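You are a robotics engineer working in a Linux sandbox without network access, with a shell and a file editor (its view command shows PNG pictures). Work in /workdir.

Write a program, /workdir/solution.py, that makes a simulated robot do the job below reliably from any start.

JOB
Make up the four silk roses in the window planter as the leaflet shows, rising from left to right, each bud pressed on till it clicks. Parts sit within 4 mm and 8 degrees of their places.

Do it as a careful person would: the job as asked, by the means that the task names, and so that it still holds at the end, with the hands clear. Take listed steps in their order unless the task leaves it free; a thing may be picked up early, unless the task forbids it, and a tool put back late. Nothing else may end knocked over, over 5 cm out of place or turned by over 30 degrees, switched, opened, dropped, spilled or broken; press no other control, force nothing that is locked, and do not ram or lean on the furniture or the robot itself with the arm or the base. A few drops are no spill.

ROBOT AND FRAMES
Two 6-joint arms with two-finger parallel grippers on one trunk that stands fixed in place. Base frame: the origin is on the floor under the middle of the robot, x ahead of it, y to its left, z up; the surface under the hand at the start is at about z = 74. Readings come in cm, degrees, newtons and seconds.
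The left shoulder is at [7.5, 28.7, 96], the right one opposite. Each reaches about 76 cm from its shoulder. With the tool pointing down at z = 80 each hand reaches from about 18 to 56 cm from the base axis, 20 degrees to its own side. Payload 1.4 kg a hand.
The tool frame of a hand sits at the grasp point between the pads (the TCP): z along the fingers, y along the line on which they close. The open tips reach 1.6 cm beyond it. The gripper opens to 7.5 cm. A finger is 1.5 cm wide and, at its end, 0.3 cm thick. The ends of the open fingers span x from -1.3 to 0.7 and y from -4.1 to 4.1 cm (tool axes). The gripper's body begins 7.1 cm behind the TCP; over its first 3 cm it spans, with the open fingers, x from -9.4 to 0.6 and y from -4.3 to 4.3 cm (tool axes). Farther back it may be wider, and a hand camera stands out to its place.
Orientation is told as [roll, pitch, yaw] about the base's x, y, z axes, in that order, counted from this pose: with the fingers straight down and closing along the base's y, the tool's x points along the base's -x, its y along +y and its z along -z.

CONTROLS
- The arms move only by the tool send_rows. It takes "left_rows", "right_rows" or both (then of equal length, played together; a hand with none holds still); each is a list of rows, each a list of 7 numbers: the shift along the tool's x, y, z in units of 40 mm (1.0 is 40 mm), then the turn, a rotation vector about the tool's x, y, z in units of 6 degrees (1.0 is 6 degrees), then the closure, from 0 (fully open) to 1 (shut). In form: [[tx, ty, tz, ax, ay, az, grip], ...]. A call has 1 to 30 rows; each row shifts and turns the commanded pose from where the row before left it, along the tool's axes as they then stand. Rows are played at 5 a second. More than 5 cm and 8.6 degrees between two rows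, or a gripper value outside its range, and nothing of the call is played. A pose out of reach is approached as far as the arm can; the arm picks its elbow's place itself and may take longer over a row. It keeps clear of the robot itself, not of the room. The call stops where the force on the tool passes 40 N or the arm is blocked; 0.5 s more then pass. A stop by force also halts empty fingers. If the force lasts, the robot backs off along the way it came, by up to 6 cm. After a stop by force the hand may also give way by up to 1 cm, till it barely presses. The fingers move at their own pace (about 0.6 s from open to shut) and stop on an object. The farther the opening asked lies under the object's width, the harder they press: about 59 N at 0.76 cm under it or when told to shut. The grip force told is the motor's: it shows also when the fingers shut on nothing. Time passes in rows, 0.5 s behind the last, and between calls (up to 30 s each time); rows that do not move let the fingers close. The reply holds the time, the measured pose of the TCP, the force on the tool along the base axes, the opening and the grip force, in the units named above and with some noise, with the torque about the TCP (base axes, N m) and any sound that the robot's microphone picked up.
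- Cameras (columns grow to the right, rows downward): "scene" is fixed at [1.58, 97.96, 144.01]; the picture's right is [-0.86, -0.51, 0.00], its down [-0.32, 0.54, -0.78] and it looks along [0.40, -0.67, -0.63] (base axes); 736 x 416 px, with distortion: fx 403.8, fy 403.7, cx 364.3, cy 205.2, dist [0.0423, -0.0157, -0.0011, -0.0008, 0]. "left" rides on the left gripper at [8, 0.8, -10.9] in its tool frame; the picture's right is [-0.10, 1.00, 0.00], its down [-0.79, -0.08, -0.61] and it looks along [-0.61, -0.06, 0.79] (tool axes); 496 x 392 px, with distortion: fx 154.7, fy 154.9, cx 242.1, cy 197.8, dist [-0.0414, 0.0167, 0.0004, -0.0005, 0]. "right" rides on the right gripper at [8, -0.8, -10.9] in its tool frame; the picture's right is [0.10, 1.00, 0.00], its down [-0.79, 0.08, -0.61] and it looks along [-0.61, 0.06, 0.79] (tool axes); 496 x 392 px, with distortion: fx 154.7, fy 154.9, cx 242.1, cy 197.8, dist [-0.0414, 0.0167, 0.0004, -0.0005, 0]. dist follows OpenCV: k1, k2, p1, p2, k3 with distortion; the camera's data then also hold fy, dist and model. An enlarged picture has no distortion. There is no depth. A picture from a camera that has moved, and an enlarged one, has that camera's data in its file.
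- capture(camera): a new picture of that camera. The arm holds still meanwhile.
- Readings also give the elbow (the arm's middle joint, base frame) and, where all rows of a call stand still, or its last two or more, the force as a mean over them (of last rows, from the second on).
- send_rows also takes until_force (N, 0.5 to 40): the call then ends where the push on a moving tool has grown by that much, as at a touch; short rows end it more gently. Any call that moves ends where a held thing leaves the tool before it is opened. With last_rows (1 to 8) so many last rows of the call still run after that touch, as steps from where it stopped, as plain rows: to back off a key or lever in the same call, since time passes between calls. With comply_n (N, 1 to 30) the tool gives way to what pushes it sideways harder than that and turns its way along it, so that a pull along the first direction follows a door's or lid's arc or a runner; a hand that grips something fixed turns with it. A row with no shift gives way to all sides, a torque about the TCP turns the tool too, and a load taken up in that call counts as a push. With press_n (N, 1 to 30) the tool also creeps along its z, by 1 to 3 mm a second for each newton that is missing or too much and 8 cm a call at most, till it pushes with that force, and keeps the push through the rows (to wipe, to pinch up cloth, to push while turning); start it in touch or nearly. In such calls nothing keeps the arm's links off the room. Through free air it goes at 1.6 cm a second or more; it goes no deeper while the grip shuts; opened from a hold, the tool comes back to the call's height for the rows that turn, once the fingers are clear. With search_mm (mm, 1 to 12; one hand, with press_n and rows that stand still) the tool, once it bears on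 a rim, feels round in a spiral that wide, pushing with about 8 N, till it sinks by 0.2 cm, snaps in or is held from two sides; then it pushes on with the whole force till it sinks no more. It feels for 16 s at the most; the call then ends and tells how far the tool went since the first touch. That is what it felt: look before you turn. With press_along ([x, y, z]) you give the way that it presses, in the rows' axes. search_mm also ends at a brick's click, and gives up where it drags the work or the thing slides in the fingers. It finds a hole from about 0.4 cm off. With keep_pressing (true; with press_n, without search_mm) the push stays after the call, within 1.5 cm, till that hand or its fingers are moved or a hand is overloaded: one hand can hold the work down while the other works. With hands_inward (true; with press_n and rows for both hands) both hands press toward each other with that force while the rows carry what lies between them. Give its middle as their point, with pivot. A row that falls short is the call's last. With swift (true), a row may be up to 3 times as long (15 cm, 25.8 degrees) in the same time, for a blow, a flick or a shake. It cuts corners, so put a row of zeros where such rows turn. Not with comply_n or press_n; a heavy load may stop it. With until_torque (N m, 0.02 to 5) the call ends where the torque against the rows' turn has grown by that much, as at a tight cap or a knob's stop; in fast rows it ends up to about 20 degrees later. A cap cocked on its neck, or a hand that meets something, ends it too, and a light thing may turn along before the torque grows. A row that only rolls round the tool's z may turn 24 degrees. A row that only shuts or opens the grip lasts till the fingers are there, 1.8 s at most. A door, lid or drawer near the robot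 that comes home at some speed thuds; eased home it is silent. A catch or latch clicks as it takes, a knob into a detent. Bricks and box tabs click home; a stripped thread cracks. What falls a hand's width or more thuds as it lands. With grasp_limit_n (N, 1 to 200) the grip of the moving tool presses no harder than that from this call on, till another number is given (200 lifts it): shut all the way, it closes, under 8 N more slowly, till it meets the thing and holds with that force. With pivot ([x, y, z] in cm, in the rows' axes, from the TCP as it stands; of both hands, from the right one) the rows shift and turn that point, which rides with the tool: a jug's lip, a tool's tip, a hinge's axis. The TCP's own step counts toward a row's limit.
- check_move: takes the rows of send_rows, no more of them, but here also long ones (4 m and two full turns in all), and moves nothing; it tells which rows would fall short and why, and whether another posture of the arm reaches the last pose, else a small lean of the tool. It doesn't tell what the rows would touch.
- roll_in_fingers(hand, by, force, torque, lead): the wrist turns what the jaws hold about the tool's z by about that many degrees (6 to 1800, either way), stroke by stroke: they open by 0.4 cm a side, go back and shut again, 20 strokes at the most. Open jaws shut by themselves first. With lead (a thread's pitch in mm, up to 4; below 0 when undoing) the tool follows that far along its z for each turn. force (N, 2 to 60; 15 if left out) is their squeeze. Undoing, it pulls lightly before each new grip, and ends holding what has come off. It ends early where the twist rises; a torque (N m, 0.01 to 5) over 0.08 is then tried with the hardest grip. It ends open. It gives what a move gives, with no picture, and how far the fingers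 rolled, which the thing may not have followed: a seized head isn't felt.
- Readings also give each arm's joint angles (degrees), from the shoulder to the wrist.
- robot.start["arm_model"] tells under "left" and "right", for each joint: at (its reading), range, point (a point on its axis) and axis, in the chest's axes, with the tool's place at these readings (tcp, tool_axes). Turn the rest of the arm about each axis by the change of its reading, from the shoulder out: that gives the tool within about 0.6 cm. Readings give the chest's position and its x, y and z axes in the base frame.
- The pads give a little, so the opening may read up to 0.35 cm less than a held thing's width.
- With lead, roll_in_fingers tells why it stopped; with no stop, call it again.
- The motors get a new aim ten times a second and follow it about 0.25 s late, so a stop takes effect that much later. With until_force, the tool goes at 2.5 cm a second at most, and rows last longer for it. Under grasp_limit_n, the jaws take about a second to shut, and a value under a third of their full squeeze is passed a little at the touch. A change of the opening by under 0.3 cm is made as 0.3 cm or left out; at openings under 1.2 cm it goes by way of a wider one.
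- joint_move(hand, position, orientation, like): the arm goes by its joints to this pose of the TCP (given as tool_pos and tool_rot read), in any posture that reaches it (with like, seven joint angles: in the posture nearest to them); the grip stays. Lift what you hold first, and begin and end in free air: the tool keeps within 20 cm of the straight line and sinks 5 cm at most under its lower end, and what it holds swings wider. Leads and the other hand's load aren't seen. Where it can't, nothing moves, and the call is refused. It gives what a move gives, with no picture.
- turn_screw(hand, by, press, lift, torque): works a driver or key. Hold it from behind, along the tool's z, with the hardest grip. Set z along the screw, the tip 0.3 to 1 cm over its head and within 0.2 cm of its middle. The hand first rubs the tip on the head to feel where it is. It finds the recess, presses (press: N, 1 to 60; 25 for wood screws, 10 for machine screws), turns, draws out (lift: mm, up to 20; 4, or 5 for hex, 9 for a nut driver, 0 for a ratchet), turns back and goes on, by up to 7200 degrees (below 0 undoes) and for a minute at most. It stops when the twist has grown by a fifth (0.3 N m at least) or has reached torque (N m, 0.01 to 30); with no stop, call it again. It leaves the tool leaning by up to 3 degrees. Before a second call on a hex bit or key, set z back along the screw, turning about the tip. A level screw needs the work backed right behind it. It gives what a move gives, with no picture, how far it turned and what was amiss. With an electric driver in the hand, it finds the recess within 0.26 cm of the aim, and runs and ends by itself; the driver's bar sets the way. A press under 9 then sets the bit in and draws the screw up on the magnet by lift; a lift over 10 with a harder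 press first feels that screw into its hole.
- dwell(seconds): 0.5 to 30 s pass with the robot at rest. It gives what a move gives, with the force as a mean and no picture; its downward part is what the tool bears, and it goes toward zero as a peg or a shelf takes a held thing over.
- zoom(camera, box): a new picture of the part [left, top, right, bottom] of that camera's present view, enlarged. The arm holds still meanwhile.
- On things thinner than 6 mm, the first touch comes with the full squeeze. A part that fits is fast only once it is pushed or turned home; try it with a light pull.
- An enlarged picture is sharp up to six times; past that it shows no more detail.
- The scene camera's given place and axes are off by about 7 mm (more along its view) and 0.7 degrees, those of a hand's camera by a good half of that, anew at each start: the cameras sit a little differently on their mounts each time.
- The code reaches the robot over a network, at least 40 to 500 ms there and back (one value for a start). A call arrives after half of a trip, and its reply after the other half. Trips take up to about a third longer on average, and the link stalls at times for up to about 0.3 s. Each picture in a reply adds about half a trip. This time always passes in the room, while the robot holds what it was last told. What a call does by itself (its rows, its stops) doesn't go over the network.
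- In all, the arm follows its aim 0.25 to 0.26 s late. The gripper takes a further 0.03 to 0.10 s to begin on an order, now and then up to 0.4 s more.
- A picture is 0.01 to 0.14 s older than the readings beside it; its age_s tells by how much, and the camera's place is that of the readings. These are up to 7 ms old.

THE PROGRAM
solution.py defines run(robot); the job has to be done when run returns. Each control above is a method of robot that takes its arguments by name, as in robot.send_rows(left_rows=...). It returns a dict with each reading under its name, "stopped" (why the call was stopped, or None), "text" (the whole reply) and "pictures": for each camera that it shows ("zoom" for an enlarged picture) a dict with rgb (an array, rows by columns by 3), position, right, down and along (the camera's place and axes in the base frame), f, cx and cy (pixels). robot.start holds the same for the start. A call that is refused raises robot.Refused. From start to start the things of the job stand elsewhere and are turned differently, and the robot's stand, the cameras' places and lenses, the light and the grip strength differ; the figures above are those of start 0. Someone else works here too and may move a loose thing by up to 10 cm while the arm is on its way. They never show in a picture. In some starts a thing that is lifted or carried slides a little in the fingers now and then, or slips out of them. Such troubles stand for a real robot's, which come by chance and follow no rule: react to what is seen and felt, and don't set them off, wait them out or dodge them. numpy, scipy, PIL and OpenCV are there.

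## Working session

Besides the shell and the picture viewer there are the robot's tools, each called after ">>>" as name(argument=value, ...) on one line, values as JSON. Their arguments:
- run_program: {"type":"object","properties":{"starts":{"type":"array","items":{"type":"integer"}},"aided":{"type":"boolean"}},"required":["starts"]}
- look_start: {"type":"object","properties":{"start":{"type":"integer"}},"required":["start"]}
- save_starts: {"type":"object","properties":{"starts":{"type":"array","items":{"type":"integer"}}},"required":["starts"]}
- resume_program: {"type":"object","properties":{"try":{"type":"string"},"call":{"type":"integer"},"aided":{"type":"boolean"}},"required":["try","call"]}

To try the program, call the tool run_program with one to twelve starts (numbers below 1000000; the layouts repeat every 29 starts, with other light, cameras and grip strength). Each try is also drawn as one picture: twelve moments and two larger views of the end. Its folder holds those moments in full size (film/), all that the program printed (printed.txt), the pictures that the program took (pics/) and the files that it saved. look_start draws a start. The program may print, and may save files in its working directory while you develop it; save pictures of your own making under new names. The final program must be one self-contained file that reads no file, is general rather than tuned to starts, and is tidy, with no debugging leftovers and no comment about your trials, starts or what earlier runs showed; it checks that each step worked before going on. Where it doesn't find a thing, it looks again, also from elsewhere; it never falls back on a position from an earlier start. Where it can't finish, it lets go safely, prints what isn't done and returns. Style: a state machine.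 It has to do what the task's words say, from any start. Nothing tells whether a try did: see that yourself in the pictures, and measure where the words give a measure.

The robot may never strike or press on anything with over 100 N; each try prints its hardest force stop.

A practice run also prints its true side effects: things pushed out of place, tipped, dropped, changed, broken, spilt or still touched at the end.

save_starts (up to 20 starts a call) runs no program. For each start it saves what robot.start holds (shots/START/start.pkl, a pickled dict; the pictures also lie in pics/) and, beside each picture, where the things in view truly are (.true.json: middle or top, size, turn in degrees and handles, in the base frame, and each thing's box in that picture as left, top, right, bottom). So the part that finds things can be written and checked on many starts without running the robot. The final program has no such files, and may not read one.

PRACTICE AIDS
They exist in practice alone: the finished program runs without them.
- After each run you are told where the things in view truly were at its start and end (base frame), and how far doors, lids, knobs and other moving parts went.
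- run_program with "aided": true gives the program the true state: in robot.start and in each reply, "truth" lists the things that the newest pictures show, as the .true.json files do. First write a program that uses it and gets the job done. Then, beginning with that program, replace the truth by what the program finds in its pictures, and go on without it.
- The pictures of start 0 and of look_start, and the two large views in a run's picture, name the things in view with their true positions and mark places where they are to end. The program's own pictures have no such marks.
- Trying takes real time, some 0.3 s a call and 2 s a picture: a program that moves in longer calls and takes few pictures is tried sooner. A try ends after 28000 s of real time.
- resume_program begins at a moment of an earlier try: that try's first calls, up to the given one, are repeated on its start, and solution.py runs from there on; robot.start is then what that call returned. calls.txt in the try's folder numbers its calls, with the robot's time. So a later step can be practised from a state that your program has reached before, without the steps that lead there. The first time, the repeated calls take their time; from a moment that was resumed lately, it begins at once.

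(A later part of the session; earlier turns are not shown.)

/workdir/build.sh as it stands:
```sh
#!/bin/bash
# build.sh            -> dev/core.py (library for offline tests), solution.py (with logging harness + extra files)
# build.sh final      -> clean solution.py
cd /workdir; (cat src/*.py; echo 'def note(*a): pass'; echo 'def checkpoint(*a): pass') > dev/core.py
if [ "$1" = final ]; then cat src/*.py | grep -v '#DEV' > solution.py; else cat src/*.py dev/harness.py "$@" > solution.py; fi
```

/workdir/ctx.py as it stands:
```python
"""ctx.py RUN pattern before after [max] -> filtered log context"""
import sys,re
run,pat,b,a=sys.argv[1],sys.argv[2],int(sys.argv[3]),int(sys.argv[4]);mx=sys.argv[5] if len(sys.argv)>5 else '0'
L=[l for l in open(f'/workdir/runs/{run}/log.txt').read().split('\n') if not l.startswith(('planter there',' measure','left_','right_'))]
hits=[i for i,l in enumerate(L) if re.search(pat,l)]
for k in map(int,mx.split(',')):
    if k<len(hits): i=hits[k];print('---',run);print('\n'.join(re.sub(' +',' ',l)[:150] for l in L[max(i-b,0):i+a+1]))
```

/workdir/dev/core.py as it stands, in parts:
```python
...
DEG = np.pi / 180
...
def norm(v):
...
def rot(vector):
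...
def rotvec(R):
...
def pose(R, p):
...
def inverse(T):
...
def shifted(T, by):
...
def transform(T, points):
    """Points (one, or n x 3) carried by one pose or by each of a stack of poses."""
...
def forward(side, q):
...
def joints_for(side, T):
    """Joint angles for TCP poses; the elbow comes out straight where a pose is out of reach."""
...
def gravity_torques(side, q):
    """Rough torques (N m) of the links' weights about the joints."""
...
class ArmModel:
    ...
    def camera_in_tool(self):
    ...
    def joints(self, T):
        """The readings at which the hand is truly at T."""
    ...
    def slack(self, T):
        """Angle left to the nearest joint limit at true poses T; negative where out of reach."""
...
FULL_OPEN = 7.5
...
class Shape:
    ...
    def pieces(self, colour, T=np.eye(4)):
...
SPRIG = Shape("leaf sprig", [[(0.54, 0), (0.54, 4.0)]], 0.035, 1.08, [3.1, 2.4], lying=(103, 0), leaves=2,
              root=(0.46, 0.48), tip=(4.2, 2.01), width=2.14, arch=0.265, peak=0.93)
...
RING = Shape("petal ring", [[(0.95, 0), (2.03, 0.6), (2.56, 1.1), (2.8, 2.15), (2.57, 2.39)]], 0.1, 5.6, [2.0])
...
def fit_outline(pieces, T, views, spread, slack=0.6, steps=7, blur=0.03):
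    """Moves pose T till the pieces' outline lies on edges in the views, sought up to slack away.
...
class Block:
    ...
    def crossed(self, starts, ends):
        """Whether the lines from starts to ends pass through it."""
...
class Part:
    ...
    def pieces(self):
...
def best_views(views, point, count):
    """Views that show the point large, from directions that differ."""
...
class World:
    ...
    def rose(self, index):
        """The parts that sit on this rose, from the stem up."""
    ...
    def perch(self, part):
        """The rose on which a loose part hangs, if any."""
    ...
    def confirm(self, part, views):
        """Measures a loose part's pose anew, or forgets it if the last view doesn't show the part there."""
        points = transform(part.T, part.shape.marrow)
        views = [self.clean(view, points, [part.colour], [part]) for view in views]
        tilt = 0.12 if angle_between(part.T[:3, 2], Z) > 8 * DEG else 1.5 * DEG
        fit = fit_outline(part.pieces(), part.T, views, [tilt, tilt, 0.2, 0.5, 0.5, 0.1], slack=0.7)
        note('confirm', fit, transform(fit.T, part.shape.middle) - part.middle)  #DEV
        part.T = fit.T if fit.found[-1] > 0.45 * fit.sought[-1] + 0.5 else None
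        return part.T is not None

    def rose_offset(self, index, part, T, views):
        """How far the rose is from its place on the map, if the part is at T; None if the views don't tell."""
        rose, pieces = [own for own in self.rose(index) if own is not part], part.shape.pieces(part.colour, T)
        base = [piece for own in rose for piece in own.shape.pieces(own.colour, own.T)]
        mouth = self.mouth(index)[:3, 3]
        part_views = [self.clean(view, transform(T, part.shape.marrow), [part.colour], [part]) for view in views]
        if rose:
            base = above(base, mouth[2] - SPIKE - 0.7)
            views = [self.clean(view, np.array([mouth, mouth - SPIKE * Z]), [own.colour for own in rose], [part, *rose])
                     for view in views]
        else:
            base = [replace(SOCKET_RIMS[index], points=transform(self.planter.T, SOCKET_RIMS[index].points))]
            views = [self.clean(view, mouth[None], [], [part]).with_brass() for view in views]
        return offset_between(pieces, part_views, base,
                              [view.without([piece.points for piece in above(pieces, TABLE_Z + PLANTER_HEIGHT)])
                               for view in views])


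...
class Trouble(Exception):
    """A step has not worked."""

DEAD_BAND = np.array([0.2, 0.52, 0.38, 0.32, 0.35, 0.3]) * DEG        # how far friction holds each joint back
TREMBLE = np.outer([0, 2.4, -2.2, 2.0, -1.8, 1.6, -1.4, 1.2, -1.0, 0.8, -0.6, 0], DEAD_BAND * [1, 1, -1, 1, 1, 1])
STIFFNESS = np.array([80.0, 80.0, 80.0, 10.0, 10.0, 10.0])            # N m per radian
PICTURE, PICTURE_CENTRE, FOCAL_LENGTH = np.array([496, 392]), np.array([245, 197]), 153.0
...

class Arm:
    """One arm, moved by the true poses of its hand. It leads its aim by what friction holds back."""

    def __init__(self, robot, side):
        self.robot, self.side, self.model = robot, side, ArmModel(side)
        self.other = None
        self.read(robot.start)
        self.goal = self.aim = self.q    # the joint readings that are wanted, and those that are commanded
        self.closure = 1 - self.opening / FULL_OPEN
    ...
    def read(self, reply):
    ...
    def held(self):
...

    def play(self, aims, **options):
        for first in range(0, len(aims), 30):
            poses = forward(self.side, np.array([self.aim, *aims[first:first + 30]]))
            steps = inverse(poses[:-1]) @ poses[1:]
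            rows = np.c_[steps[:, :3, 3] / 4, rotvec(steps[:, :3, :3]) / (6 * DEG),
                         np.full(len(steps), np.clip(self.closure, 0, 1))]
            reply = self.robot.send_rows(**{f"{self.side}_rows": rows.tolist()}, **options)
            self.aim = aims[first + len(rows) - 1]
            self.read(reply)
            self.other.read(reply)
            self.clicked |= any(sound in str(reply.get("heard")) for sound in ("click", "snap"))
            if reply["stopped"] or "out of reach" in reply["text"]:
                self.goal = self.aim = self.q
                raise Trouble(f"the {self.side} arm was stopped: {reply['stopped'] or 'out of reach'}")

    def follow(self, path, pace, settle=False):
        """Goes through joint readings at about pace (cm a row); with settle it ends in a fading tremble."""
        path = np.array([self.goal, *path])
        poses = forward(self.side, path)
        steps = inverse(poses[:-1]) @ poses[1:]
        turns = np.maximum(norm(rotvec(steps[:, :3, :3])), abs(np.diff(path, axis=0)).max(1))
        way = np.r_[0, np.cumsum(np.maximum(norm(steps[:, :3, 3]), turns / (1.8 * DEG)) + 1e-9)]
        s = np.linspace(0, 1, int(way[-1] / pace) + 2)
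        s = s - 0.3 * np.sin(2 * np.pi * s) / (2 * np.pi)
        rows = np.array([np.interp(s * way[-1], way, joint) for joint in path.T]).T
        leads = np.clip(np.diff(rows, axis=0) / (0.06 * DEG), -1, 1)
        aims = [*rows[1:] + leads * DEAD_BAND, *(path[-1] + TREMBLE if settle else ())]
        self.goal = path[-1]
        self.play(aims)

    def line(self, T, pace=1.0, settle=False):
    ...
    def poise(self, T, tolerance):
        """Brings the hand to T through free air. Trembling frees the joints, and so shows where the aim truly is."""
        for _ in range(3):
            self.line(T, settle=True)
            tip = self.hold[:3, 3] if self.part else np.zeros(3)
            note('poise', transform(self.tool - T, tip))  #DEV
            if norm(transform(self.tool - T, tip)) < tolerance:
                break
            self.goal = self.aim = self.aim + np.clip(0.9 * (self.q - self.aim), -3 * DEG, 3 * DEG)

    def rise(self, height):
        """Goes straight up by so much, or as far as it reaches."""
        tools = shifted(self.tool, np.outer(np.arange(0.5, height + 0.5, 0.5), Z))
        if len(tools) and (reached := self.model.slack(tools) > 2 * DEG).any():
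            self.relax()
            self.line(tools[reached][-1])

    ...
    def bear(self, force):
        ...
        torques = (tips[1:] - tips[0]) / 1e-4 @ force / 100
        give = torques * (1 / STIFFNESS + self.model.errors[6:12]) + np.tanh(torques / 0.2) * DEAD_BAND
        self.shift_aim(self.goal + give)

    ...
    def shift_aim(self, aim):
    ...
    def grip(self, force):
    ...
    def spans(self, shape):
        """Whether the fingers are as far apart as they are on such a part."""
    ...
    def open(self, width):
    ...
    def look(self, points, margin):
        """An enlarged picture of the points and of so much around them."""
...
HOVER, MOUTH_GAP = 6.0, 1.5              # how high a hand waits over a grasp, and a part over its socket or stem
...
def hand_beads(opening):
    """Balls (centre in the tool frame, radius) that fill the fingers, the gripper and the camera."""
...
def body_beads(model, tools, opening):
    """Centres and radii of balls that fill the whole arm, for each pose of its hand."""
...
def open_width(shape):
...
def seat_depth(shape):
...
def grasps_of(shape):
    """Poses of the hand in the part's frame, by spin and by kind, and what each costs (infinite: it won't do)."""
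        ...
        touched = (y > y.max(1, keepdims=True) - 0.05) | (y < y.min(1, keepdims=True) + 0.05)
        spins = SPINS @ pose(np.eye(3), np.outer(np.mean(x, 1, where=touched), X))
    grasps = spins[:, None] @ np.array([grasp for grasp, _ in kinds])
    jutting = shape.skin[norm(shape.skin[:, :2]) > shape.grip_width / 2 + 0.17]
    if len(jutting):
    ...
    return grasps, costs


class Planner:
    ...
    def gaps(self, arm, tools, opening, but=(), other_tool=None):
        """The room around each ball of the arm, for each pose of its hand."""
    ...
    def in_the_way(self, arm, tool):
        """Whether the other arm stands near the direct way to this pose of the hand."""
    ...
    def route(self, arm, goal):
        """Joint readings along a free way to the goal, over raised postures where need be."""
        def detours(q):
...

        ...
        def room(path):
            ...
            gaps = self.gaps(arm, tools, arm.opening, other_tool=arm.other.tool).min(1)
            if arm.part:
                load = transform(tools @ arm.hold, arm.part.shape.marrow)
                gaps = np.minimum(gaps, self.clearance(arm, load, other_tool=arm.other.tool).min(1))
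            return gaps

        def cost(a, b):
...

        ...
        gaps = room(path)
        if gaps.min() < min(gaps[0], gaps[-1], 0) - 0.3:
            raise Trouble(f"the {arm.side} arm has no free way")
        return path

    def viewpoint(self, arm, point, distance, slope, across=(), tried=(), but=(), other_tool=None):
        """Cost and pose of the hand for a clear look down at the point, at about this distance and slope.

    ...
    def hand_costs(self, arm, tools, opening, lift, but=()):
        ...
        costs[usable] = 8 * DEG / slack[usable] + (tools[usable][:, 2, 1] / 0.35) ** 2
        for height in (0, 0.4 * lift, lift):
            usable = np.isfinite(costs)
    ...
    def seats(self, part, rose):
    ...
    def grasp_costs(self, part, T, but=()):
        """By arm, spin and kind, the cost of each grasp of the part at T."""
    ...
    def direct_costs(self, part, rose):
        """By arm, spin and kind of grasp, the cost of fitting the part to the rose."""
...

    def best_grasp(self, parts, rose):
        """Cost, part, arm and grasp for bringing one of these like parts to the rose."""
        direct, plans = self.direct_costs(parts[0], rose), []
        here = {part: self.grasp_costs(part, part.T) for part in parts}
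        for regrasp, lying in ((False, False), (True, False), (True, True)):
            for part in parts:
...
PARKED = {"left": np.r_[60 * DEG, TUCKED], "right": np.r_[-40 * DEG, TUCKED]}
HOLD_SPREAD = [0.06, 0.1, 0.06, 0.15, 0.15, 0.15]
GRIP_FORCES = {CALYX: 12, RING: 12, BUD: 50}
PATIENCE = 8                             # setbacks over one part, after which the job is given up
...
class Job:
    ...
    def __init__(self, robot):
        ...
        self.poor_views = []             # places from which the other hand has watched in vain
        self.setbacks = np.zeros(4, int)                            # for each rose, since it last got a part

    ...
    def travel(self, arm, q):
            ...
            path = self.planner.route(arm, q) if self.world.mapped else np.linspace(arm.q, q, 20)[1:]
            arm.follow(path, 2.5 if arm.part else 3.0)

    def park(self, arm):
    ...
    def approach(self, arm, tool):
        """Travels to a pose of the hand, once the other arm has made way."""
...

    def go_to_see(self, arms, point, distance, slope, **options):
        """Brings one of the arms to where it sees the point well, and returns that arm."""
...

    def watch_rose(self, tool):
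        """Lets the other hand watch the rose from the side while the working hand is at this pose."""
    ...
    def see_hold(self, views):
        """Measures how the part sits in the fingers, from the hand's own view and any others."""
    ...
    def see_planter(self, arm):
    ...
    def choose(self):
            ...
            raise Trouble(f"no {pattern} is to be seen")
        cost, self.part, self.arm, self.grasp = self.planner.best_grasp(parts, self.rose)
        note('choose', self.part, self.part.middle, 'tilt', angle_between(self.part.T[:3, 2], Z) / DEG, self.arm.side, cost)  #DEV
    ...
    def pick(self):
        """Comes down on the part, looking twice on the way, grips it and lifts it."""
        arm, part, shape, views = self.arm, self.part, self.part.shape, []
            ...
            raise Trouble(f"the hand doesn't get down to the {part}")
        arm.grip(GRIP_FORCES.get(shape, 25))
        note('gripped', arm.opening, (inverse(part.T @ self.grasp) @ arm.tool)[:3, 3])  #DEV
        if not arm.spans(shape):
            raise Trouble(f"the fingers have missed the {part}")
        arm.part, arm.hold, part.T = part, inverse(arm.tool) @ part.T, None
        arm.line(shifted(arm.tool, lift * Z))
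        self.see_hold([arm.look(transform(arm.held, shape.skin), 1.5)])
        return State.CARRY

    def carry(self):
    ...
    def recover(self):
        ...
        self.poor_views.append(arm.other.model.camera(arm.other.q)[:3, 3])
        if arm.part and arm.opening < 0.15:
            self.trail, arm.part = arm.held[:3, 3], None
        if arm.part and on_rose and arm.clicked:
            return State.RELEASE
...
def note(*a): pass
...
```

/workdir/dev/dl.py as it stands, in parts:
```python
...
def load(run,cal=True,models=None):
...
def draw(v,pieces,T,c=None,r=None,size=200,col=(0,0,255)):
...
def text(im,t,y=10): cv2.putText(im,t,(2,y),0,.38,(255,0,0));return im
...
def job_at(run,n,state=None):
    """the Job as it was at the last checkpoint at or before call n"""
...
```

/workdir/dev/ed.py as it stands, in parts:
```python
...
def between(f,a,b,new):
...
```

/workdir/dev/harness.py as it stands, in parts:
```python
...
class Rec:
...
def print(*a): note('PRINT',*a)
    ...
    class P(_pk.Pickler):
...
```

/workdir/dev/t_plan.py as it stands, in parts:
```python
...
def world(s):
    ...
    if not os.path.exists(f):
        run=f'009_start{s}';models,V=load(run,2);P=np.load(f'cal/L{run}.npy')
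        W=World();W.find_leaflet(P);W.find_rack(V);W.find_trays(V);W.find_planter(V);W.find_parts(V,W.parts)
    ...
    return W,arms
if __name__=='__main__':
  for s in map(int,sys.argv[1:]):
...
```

```bash
cd /workdir/dev; cat > t_db2.py <<'E'
from dl import *
from scipy.optimize import least_squares
out=pickle.load(open('/tmp/db.pkl','rb'));P=[]
for s,R in out.items():
  for h in (0,1):
    side=['left','right'][h];R_=R[(R[:,0]==h)&(R[:,-1]>78)];q=R_[:,20:26]*DEG;A=forward(side,q+R_[:,8:14]*DEG);tau=abs(R_[:,14:20]);d=R_[:,2:8];tr=R_[:,1:2]>0
    if len(R_)<40: continue
    use=((abs(d)>.12)&~tr)
    def res(x,u=use):
        lag=(joints_for(side,pose(rot(x[:3]*DEG),x[3:6]+[30,0,90]-rot(x[:3]*DEG)@[30,0,90])@A)-q)/DEG
        return (lag-~tr*np.sign(d)*(x[6:12]+x[12:18]*tau))*u
    f=least_squares(lambda x:np.r_[res(x).ravel(),x[12:]*[9,.1,.1,.1,.1,9]],np.zeros(18),loss='soft_l1',f_scale=.1);P.append(f.x)
    r=res(f.x,1);print(s,side[0],f.x[:6],'a',f.x[6:12],'b',f.x[13:17]*10,'sd',np.sqrt((res(f.x)**2).sum(0)/use.sum(0))[1:4],'trem',r[tr[:,0]].std(0)[:4])
print(np.round(np.median(P,0)[6:],3).tolist())
E
python t_db2.py | cut -c1-200
```

```text
12 l [-0.05  0.26  0.04 -0.06  0.02 -0.06] a [0.13 0.12 0.49 0.31 0.32 0.33] b [ 0.6  -0.15  0.25  3.61] sd [0.16 0.29 0.31] trem [0.09 0.13 0.2  0.17]
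13 l [-0.11  0.12  0.01  0.04  0.03  0.05] a [ 0.24 -0.24  1.07  0.3   0.17  0.2 ] b [ 1.08 -1.24  0.49 10.72] sd [0.21 0.32 0.23] trem [0.09 0.12 0.13 0.14]
13 r [-0.11  0.04 -0.27  0.14  0.04 -0.14] a [ 0.17  0.05 -0.3   0.15  0.36  0.36] b [0.77 1.37 4.5  1.91] sd [0.25 0.34 0.26] trem [0.04 0.13 0.22 0.31]
14 l [-0.01  0.08  0.    0.    0.04 -0.09] a [ 0.21  0.12 -1.01 -0.44  0.39  0.39] b [ 0.76  2.41  9.14 -1.25] sd [0.18 0.24 0.33] trem [0.16 0.11 0.22 0.33]
15 l [ 0.08  0.06 -0.07 -0.17  0.07 -0.23] a [ 0.28  0.5  -0.08  0.01  0.22  0.32] b [0.01 1.29 7.68 4.03] sd [0.2  0.38 0.37] trem [0.09 0.08 0.18 0.32]
16 l [ 0.01  0.24 -0.01 -0.18 -0.   -0.1 ] a [ 0.23 -0.03  0.89  0.44  0.29  0.36] b [ 0.87 -0.81 -1.65  4.13] sd [0.28 0.42 0.28] trem [0.08 0.15 0.3  0.27]
17 l [-0.04  0.2   0.08 -0.01  0.13  0.05] a [ 0.17 -0.08 -0.2   0.13  0.37  0.28] b [0.86 1.09 4.23 1.25] sd [0.22 0.38 0.27] trem [0.11 0.12 0.24 0.26]
18 l [-0.01  0.01 -0.01 -0.06 -0.04 -0.15] a [0.22 0.28 0.33 0.29 0.26 0.32] b [ 0.5  -0.01 -1.02  0.53] sd [0.27 0.36 0.31] trem [0.1  0.21 0.15 0.21]
19 l [-0.08  0.09  0.12  0.07 -0.03 -0.08] a [0.19 0.13 0.33 0.17 0.41 0.41] b [0.65 0.15 3.39 0.6 ] sd [0.24 0.42 0.38] trem [0.07 0.17 0.37 0.32]
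20 l [ 0.05  0.21 -0.08 -0.02  0.1  -0.11] a [ 0.11  0.15 -0.37  0.22  0.49  0.27] b [ 0.69  1.33  0.96 -6.06] sd [0.32 0.32 0.28] trem [0.1  0.24 0.25 0.21]
21 l [ 0.04  0.19  0.02 -0.02 -0.01 -0.19] a [ 0.23 -0.1  -0.8  -0.06  0.29  0.33] b [1.14 2.27 6.85 0.83] sd [0.24 0.23 0.24] trem [0.07 0.1  0.07 0.11]
21 r [ 0.03 -0.11  0.15  0.09 -0.02 -0.04] a [ 0.19  0.09  1.72 -0.15  0.28  0.46] b [ 0.52 -2.47  9.79  9.64] sd [0.14 0.22 0.23] trem [0.07 0.14 0.12 0.14]
22 l [ 0.06 -0.13 -0.1   0.04  0.02 -0.11] a [ 0.19 -0.05  2.13  0.19  0.23  0.33] b [ 0.82 -2.97  1.45  9.48] sd [0.41 0.84 0.56] trem [0.09 0.38 0.83 0.57]
23 l [-0.07  0.13  0.01  0.   -0.12 -0.04] a [ 0.18 -0.03  1.63  0.34  0.28  0.3 ] b [ 0.76 -2.13  0.65  3.05] sd [0.4  0.57 0.4 ] trem [0.11 0.32 0.43 0.21]
[0.193, 0.072, 0.327, 0.18, 0.289, 0.327, -0.0, 0.076, 0.007, 0.242, 0.248, -0.0]
```

```bash
cd /workdir && python - <<'E'
import sys;sys.path.insert(0,'dev');from ed import *
between(60,'DEAD_BAND =','STIFFNESS','''TREMBLE = np.outer([0, 2.2, -2.0, 1.8, -1.6, 1.45, -1.3, 1.15, -1.0, 0.8, -0.6, 0], [1, 1, -1, 1, 1, 1])
''')
sub(60,'''class Arm:''','''def dead_band(side, q):
    """How far friction holds each joint back; it grows with the joint's load."""
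    load = abs(gravity_torques(side, q))
    return np.minimum([0.2, 0.07, 0.05, 0.2, 0.3, 0.32] + load * [0, 0.076, 0.068, 0.3, 0.3, 0], 1.05) * DEG


class Arm:''')
sub(60,'''    def play(self, aims, **options):
''','''    def play(self, aims, **options):
        path = np.array([self.aim, *aims])
        steps = inverse(forward(self.side, path[:-1])) @ forward(self.side, path[1:])
        long = np.flatnonzero((norm(steps[:, :3, 3]) > 4.9) | (norm(rotvec(steps[:, :3, :3])) > 8.4 * DEG))
        aims = np.insert(path[1:], long, (path[long] + path[long + 1]) / 2, axis=0)
''')
sub(60,'''        aims = [*rows[1:] + leads * DEAD_BAND, *(path[-1] + TREMBLE if settle else ())]
        self.goal = path[-1]
        self.play(aims)''','''        bands, self.goal = dead_band(self.side, rows[1:]), path[-1]
        self.play([*rows[1:] + leads * bands, *(self.goal + TREMBLE * bands[-1] if settle else ())])''')
sub(60,'np.clip(0.9 * (self.q - self.aim)','np.clip(0.7 * (self.q - self.aim)')
sub(60,'''        give = torques * (1 / STIFFNESS + self.model.errors[6:12]) + np.tanh(torques / 0.2) * DEAD_BAND
        self.shift_aim(self.goal + give)''','''        give = torques * (1 / STIFFNESS + self.model.errors[6:12])
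        self.shift_aim(self.goal + give + np.tanh(torques / 0.2) * dead_band(self.side, self.goal) / 2)''')
sub(60,'''    def rise(self, height):''','''    def nudge(self, T):
        """Makes up what the hand is short of T, without a tremble, and returns how far off it stays."""
        for _ in range(2):
            if norm((T - self.tool)[:3, 3]) > 0.25:
                self.goal = self.model.joints(T)
                short, lead = self.goal - self.q, self.aim - self.q
                turned = np.clip(short / (0.3 * DEG), -1, 1) * dead_band(self.side, self.goal)
                self.shift_aim(self.goal + np.where(short * lead > 0, lead, turned))
                note('nudged', (self.tool - T)[:3, 3])  #DEV
        return norm((T - self.tool)[:3, 3])

    def rise(self, height):''')
between(50,'        fit = fit_outline(part.pieces(), part.T, views, [tilt','    def rose_offset','''        fit = fit_outline(part.pieces(), part.T, views, [tilt, tilt, 0.2, 0.3, 0.3, 0.17], slack=0.7)
        note('confirm', fit, transform(fit.T, part.shape.middle) - part.middle)  #DEV
        part.T = fit.T if fit.found[-1] > 0.5 * fit.sought[-1] - 1 else None
        return part.T is not None

''')
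sub(50,"or forgets it if the last view doesn't show the part there.","or forgets it if the last view shows that the part isn't there.")
sub(70,'''        for height in (0, 0.4 * lift, lift):''','''        eyes = transform(tools, arm.model.camera_in_tool()[:3, 3]) + 2 * Z
        costs += sum(1.5 * block.crossed(eyes, transform(tools, Z)) for block in (self.world.planter, self.world.rack))
        for height in (0, 0.4 * lift, lift):''')
sub(70,'''np.mean(x, 1, where=touched), X))
''','''np.mean(x, 1, where=touched), X))
        costs[touched.sum(1) > 2] += 0.5
''')
sub(70,'''    def best_grasp(self, parts, rose):
        """Cost, part, arm and grasp for bringing one of these like parts to the rose."""
        direct, plans = self.direct_costs(parts[0], rose), []
        here = {part: self.grasp_costs(part, part.T) for part in parts}
''','''    def best_grasp(self, parts, rose, tried):
        """Cost, part, arm and grasp for bringing one of these like parts to the rose, unlike the hand poses tried."""
        direct, plans = self.direct_costs(parts[0], rose), []
        here = {part: self.grasp_costs(part, part.T) for part in parts}
        for part, tool in itertools.product(parts, tried):
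            change = inverse(tool) @ part.T @ grasps_of(part.shape)[0] - np.eye(4)
            here[part] += 4 * np.exp(-((change / [0.5, 0.5, 0.5, 3]) ** 2).sum((-1, -2)))
''')
sub(80,'CALYX: 12, RING: 12','CALYX: 15, RING: 12')
sub(80,'''        self.setbacks = np''','''        self.poor_grasps = []            # poses of the hand in which it has failed to take a part
        self.setbacks = np''')
sub(80,'best_grasp(parts, self.rose)','best_grasp(parts, self.rose, self.poor_grasps)')
between(80,'    def go_to_see(','    def watch_rose','''    def go_to_see(self, arms, point, distance, slope, tried, **options):
        """Brings one of the arms to where it sees the point well, and returns that arm."""
        for _ in range(4):
            choices = [(*self.planner.viewpoint(arm, point, distance, slope, tried, **options), arm) for arm in arms]
            cost, tool, arm = min(choices, key=lambda choice: choice[0])
            if cost < np.inf:
                arm.closure, eye = 0, (tool @ arm.model.camera_in_tool())[:3, 3]
                note('viewpoint', arm.side, cost, eye - point)  #DEV
                if arm.other in arms and self.planner.in_the_way(arm, tool):
                    self.park(arm.other)
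                if (path := self.planner.route(arm, arm.model.joints(tool))) is not None:
                    arm.follow(path, TRAVEL_PACE)
                    return arm
                tried = [*tried, eye, eye]
        raise Trouble("there is no place to look from")

''')
sub(70,'across=(), tried=(), but=(), other_tool=None):','tried, across=(), but=(), other_tool=None):')
sub(70,'''        if gaps.min() < min(gaps[0], gaps[-1], 0) - 0.3:
            raise Trouble(f"the {arm.side} arm has no free way")
        return path''','''        return path if gaps.min() > min(gaps[0], gaps[-1], 0) - 0.3 else None''')
sub(70,'over raised postures where need be."""','over raised postures where need be; None if there is none."""')
sub(80,'''            arm.follow(path, 2.5 if arm.part else 3.0)''','''            if path is None:
                raise Trouble(f"the {arm.side} arm has no free way")
            arm.follow(path, TRAVEL_PACE)''')
sub(80,'HOLD_SPREAD =','TRAVEL_PACE = 3.0\nHOLD_SPREAD =')
between(80,'        """Comes down on the part, looking twice','        arm.grip(GRIP','''        """Comes down on the part, looking at it on the way, grips it and lifts it."""
        arm, part, shape, views = self.arm, self.part, self.part.shape, []
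        lift = HOVER if self.world.perch(part) is None else seat_depth(shape) + MOUTH_GAP
        self.trail, self.poor_views, arm.clicked = part.middle, [], False
        self.poor_grasps.append(part.T @ self.grasp)

        def grasp_in_sight():
            views.append(arm.look(transform(part.T, shape.skin), 1.5))
            if not self.world.confirm(part, views[-2:]):
                raise Trouble(f"the {part} is no longer where it was")
            return part.T @ self.grasp

        arm.closure = 1 - open_width(shape) / FULL_OPEN
        self.approach(arm, shifted(part.T @ self.grasp, HOVER * Z))
        if not self.see_planter(arm):
            raise Trouble("the planter is no longer where it was")
        arm.poise(shifted(grasp_in_sight(), 0.6 * HOVER * Z), 0.2)
        arm.line(grasp_in_sight(), 0.5)
        note('at grasp', (arm.tool - part.T @ self.grasp)[:3, 3])  #DEV
        if arm.nudge(grasp_in_sight()) > 0.6:
            raise Trouble(f"the hand doesn't get down to the {part}")
''')
sub(80,'''        if not arm.spans(shape):
''','''        if not arm.spans(shape):
            part.T = None
''')
sub(80,'''        self.see_hold([arm.look(transform(arm.held, shape.skin), 1.5)])
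''','''        self.see_hold([arm.look(transform(arm.held, shape.skin), 1.5)])
        self.poor_grasps.pop()
''')
sub(80,'''        if arm.part and arm.opening < 0.15:
            self.trail, arm.part = arm.held[:3, 3], None
''','''        if arm.part:
            arm.grip(GRIP_FORCES.get(part.shape, 25))
            if arm.opening < 0.15:
                self.trail, arm.part = arm.held[:3, 3], None
''')
E
python ctx.py 013_start17 "not stayed" 5 4; python ctx.py 013_start18 "not stayed" 5 4; ./build.sh; cd dev; cat > t_plan2.py <<'E'
from t_plan import *
import t_plan
_w=t_plan.world
def world(s):
    if s<12: return _w(s)
    run=[r for r in sorted(os.listdir('../runs')) if r.endswith(f'_start{s}') and r>'013'][0]
    f=open(f'../runs/{run}/states.pkl','rb');pickle.load(f);j=job_at(run,pickle.load(f)[0],'CHOOSE');return j.world,j.arms
if __name__=='__main__': exec(open('t_plan.py').read().split("if __name__=='__main__':")[1].replace('\n  ','\n'))
E
(python t_plan2.py 12 13 14 15 16 17 & python t_plan2.py 18 19 20 21 22 23; wait)
```

```text
--- 013_start17
== CARRY call 350 t 560 cpu 43 done 0
== SET_DOWN call 350 t 560 cpu 43 done 0
poise [0.03 0.04 0.13]
down 0.00 0.47 [-0.2 -0.3 1.1]
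confirm <0.28 3.4/11.8 d0.14 #113> [ 0.42 -0.28 0.01]
PRINT set_down: the calyx has not stayed as it was set down
== RECOVER call 356 t 570 cpu 43 done 0
== SEARCH call 359 t 572 cpu 43 done 0
closer 1 [55.3 21.6 81. ]
closer 1 [63.35 14.25 81. ]
--- 013_start18
down 0.00 -0.21 [2.3 1.8 1.1]
down -0.40 0.11 [ 0.5 -0.6 5.1]
down -0.70 0.37 [-0.7 -0.8 3.5]
down -1.00 0.63 [-3.5 -2.5 6.4]
confirm <0.44 5.1/11.1 d0.15 #89> [ 0.25 -0.03 0.03]
PRINT set_down: the calyx has not stayed as it was set down
== RECOVER call 295 t 524 cpu 40 done 0
== SEARCH call 298 t 525 cpu 40 done 0
found calyx [41.64 57.43 74.97] 42.36 <0.66 6.8/14.2 9.6/14.1 10.7/13.3 9.7/13.4 d0.03 #92>
== CHOOSE call 306 t 541 cpu 41 done 0
12 7s L0 L1 L0 L0 | L0 L0 L0 L1 | L2 L3 L15(h10 d0) L1 | L0 L0 L0 L0 | L8* L3 L3 L3 |
13 7s L0 L0 L0 L0 | L0 L0 L1 L1 | L3 L2 L5 R4 | L0 L0 R5* R1 | L4 R8* L3 L3 |
14 8s L0 L1 L1 L1 | L0 L0 L2 L0 | L29(h26 d0) L1 L11* L3 | L0 L0 L5* R1 | L3 L3 L3 L3 |
15 8s L0 L0 L0 L0 | L0 L0 L25(h9 d0) L0 | L3 L3 L6 L3 | L0 R5* L1 L0 | L3 L3 L3 L3 |
16 5s L0 L0 L0 L0 | L1 L0 L0 L1 | L1 L1 L2 L2 | L1 L0 L0 R0 | L3 L3 R12 L3 |
17 8s L0 L0 L0 L0 | L0 L0 L0 L1 | L2 L2 L22(h19 d0) L2 | L1 L0 R1 L0 | L7 L3 L4 R10** |
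18 8s L0 L0 L0 L0 | L0 L0 L0 L1 | L3 L4 L3 L13*(h4 d0) | L1 R5* L1 L5 | L3 L4 L3 L3 |
19 8s L0 L0 L0 L0 | L0 L3 L0 L0 | L1 L19(h12 d0) L2 L1 | L5 R5* L0 R1 | L3 L3 L3 L3 |
20 12s L0 L0 L0 L0 | L0 L30**(h9 d0) L0 L1 | L4 L2 L3 L11 | L0 L0 L2 R1 | L3 L4 L8* L3 |
21 20s L0 L0 L0 L1 | L28**(h6 d0) L0 L1 L1 | L3 L3 L3 R2 | L1 L1 R0 R1 | R21**(h3 d0) R4 L3 R3 |
22 14s L0 L1 L0 L1 | L0 L0 L0 L1 | L1 Linf(hinf d0) L7 L11 | R5* R3 R1 L0 | L3 R7* L3 R10 |
23 11s L0 L0 L0 L0 | L0 L0 L0 L1 | L7 L3 L3 L7 | L0 L1 R1 Linf(hinf d0) | L3 L3 L3 L3 |
```

```bash
cd /workdir/dev; cat > t_why.py <<'E'
from t_plan2 import *
ims=[]
for s in map(int,sys.argv[1:]):
    W,arms=world(s);P=Planner(W,arms)
    run=f'009_start{s}' if s<12 else [r for r in sorted(os.listdir('../runs')) if r.endswith(f'_start{s}') and r>'013'][0]
    V=None
    for i,p in enumerate(W.parts):
        if P.grasp_costs(p,p.T,[q for q in W.parts if q.shape is p.shape and q is not p]).min()>9.5 and p.shape is not SPRIG:
            G,own=grasps_of(p.shape);print(s,p,p.middle,p.T[:3,2]);res=[]
            for a in arms:
                T=p.T@G;sl=np.minimum(a.model.slack(T),a.model.slack(shifted(T,6*Z)));ok=(own<np.inf)&(sl>0)&(T[...,2,2]<.1)
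                if not ok.any(): continue
                g=np.array([P.gaps(a,shifted(T[ok],h*Z),open_width(p.shape)) for h in(0,2.4,6)]);idx=np.argwhere(ok)
                for k in np.argsort(-g.min((0,2)))[:2]:
                    sp,kind=idx[k];t=T[sp,kind];b=g[:,k].min(0).argmin();print('   ',a.side,'pt',kind//36,'lean %.0f side %.0f slack %.0f'%(np.arctan2(-t[2,0],-t[2,2])/DEG,np.arcsin(t[2,1])/DEG,sl[sp,kind]/DEG),'gaps',g[:,k].min(1),'bead',b,body_beads(a.model,t,open_width(p.shape))[0][b])
            V=V or load(run,models={a.side:a.model for a in arms})[1][:54]
            ims+=[text(draw(v,p.pieces(),p.T,r=10,size=250),f'{s} {p}') for v in best_views(V,p.middle,2)]
        p.T=P.seats(p,i%4)[0];p.rose=i%4
ims+=[ims[0]*0]*(-len(ims)%6)
cv2.imwrite('../pics/m.png',np.vstack([np.hstack(ims[i:i+6]) for i in range(0,len(ims),6)]))
print(len(hand_beads(1)))
E
python t_why.py 12 14 17 19 22 23
```

```text
12 calyx [25.6  25.58 74.81] [ 0. -0.  1.]
    left pt 1 lean -10 side 0 slack 40 gaps [0.   0.64 1.91] bead 68 [40.36 23.6  91.58]
    left pt 1 lean -10 side 0 slack 41 gaps [-0.29  0.38  2.59] bead 3 [24.26 27.81 75.06]
    right pt 1 lean 30 side 0 slack 17 gaps [-0.5   0.72  0.9 ] bead 5 [23.09 26.34 74.85]
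    right pt 1 lean 30 side 0 slack 20 gaps [-0.5   1.18  1.33] bead 5 [22.88 25.26 74.85]
14 calyx [22.07 32.7  74.92] [-0. -0.  1.]
    left pt 1 lean -0 side 0 slack 17 gaps [-0.18  1.32  1.47] bead 1 [24.87 32.69 75.17]
    left pt 1 lean 0 side -0 slack 17 gaps [-0.18  0.64  0.88] bead 4 [24.67 32.66 75.17]
    right pt 1 lean 50 side -0 slack 18 gaps [-0.48  1.19  1.97] bead 4 [24.75 32.99 74.87]
    right pt 1 lean 50 side -0 slack 30 gaps [-0.48  0.31  0.32] bead 4 [24.69 32.98 74.87]
17 calyx [21.72 30.3  75.01] [-0. -0.  1.]
    left pt 1 lean 0 side 0 slack 15 gaps [-0.09  0.59  0.77] bead 5 [24.28 30.76 75.26]
    left pt 1 lean 0 side -0 slack 14 gaps [-0.09  0.22  0.47] bead 4 [24.32 29.81 75.26]
    right pt 1 lean 40 side -0 slack 5 gaps [-0.35  0.17  0.99] bead 4 [24.42 30.63 75.  ]
    right pt 1 lean 40 side -0 slack 20 gaps [-0.35  0.24  0.87] bead 4 [24.43 30.06 75.  ]
19 calyx [23.87 25.57 74.82] [-0. -0.  1.]
    left pt 0 lean -20 side 0 slack 36 gaps [-0.11  1.79  3.43] bead 12 [25.19 22.99 75.42]
    left pt 1 lean -20 side 0 slack 35 gaps [-0.13  2.02  3.42] bead 6 [24.79 23.02 75.3 ]
    right pt 1 lean 30 side -0 slack 1 gaps [-0.49  0.91  0.95] bead 4 [26.44 26.04 74.86]
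    right pt 1 lean 30 side -0 slack 15 gaps [-0.49  1.03  0.97] bead 4 [26.53 24.94 74.86]
22 calyx [59.17  3.12 74.9 ] [ 0. -0.  1.]
    left pt 1 lean 50 side -0 slack 3 gaps [-0.06  0.88  1.29] bead 42 [55.16  6.77 79.89]
    left pt 0 lean 50 side -0 slack 2 gaps [-0.3   0.84  1.07] bead 42 [55.19  6.56 79.45]
    right pt 1 lean 40 side 0 slack 6 gaps [-0.04  0.72 -0.29] bead 52 [53.84  1.38 83.27]
    right pt 0 lean 40 side 0 slack 5 gaps [-0.12  0.84 -0.34] bead 52 [53.93  1.48 82.8 ]
22 calyx [58.55 14.41 74.92] [ 0. -0.  1.]
    left pt 0 lean 30 side 0 slack 31 gaps [0.05 0.09 0.95] bead 53 [56.31 14.19 88.53]
    left pt 0 lean 30 side 0 slack 0 gaps [-0.    0.76  1.04] bead 34 [55.03 15.15 78.85]
    right pt 1 lean 50 side 0 slack 0 gaps [-2.43 -2.21 -1.22] bead 58 [46.51  3.71 77.14]
    right pt 1 lean 60 side 0 slack 26 gaps [-2.38 -2.38 -2.46] bead 53 [51.19  7.87 85.77]
23 violet petal ring [69.57  1.21 75.06] [-0. -0.  1.]
    left pt 1 lean 60 side 0 slack 14 gaps [-1.65 -0.42  1.54] bead 64 [45.66  7.98 95.2 ]
    left pt 0 lean 60 side 0 slack 20 gaps [-1.9  -0.99  1.3 ] bead 58 [56.03  8.42 74.5 ]
    right pt 1 lean 60 side -0 slack 1 gaps [-1.5  0.9  3.8] bead 58 [ 60.81 -11.74  74.9 ]
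    right pt 1 lean 60 side -0 slack 16 gaps [-1.5  0.9  3.8] bead 58 [58.31 -9.63 74.9 ]
59
```

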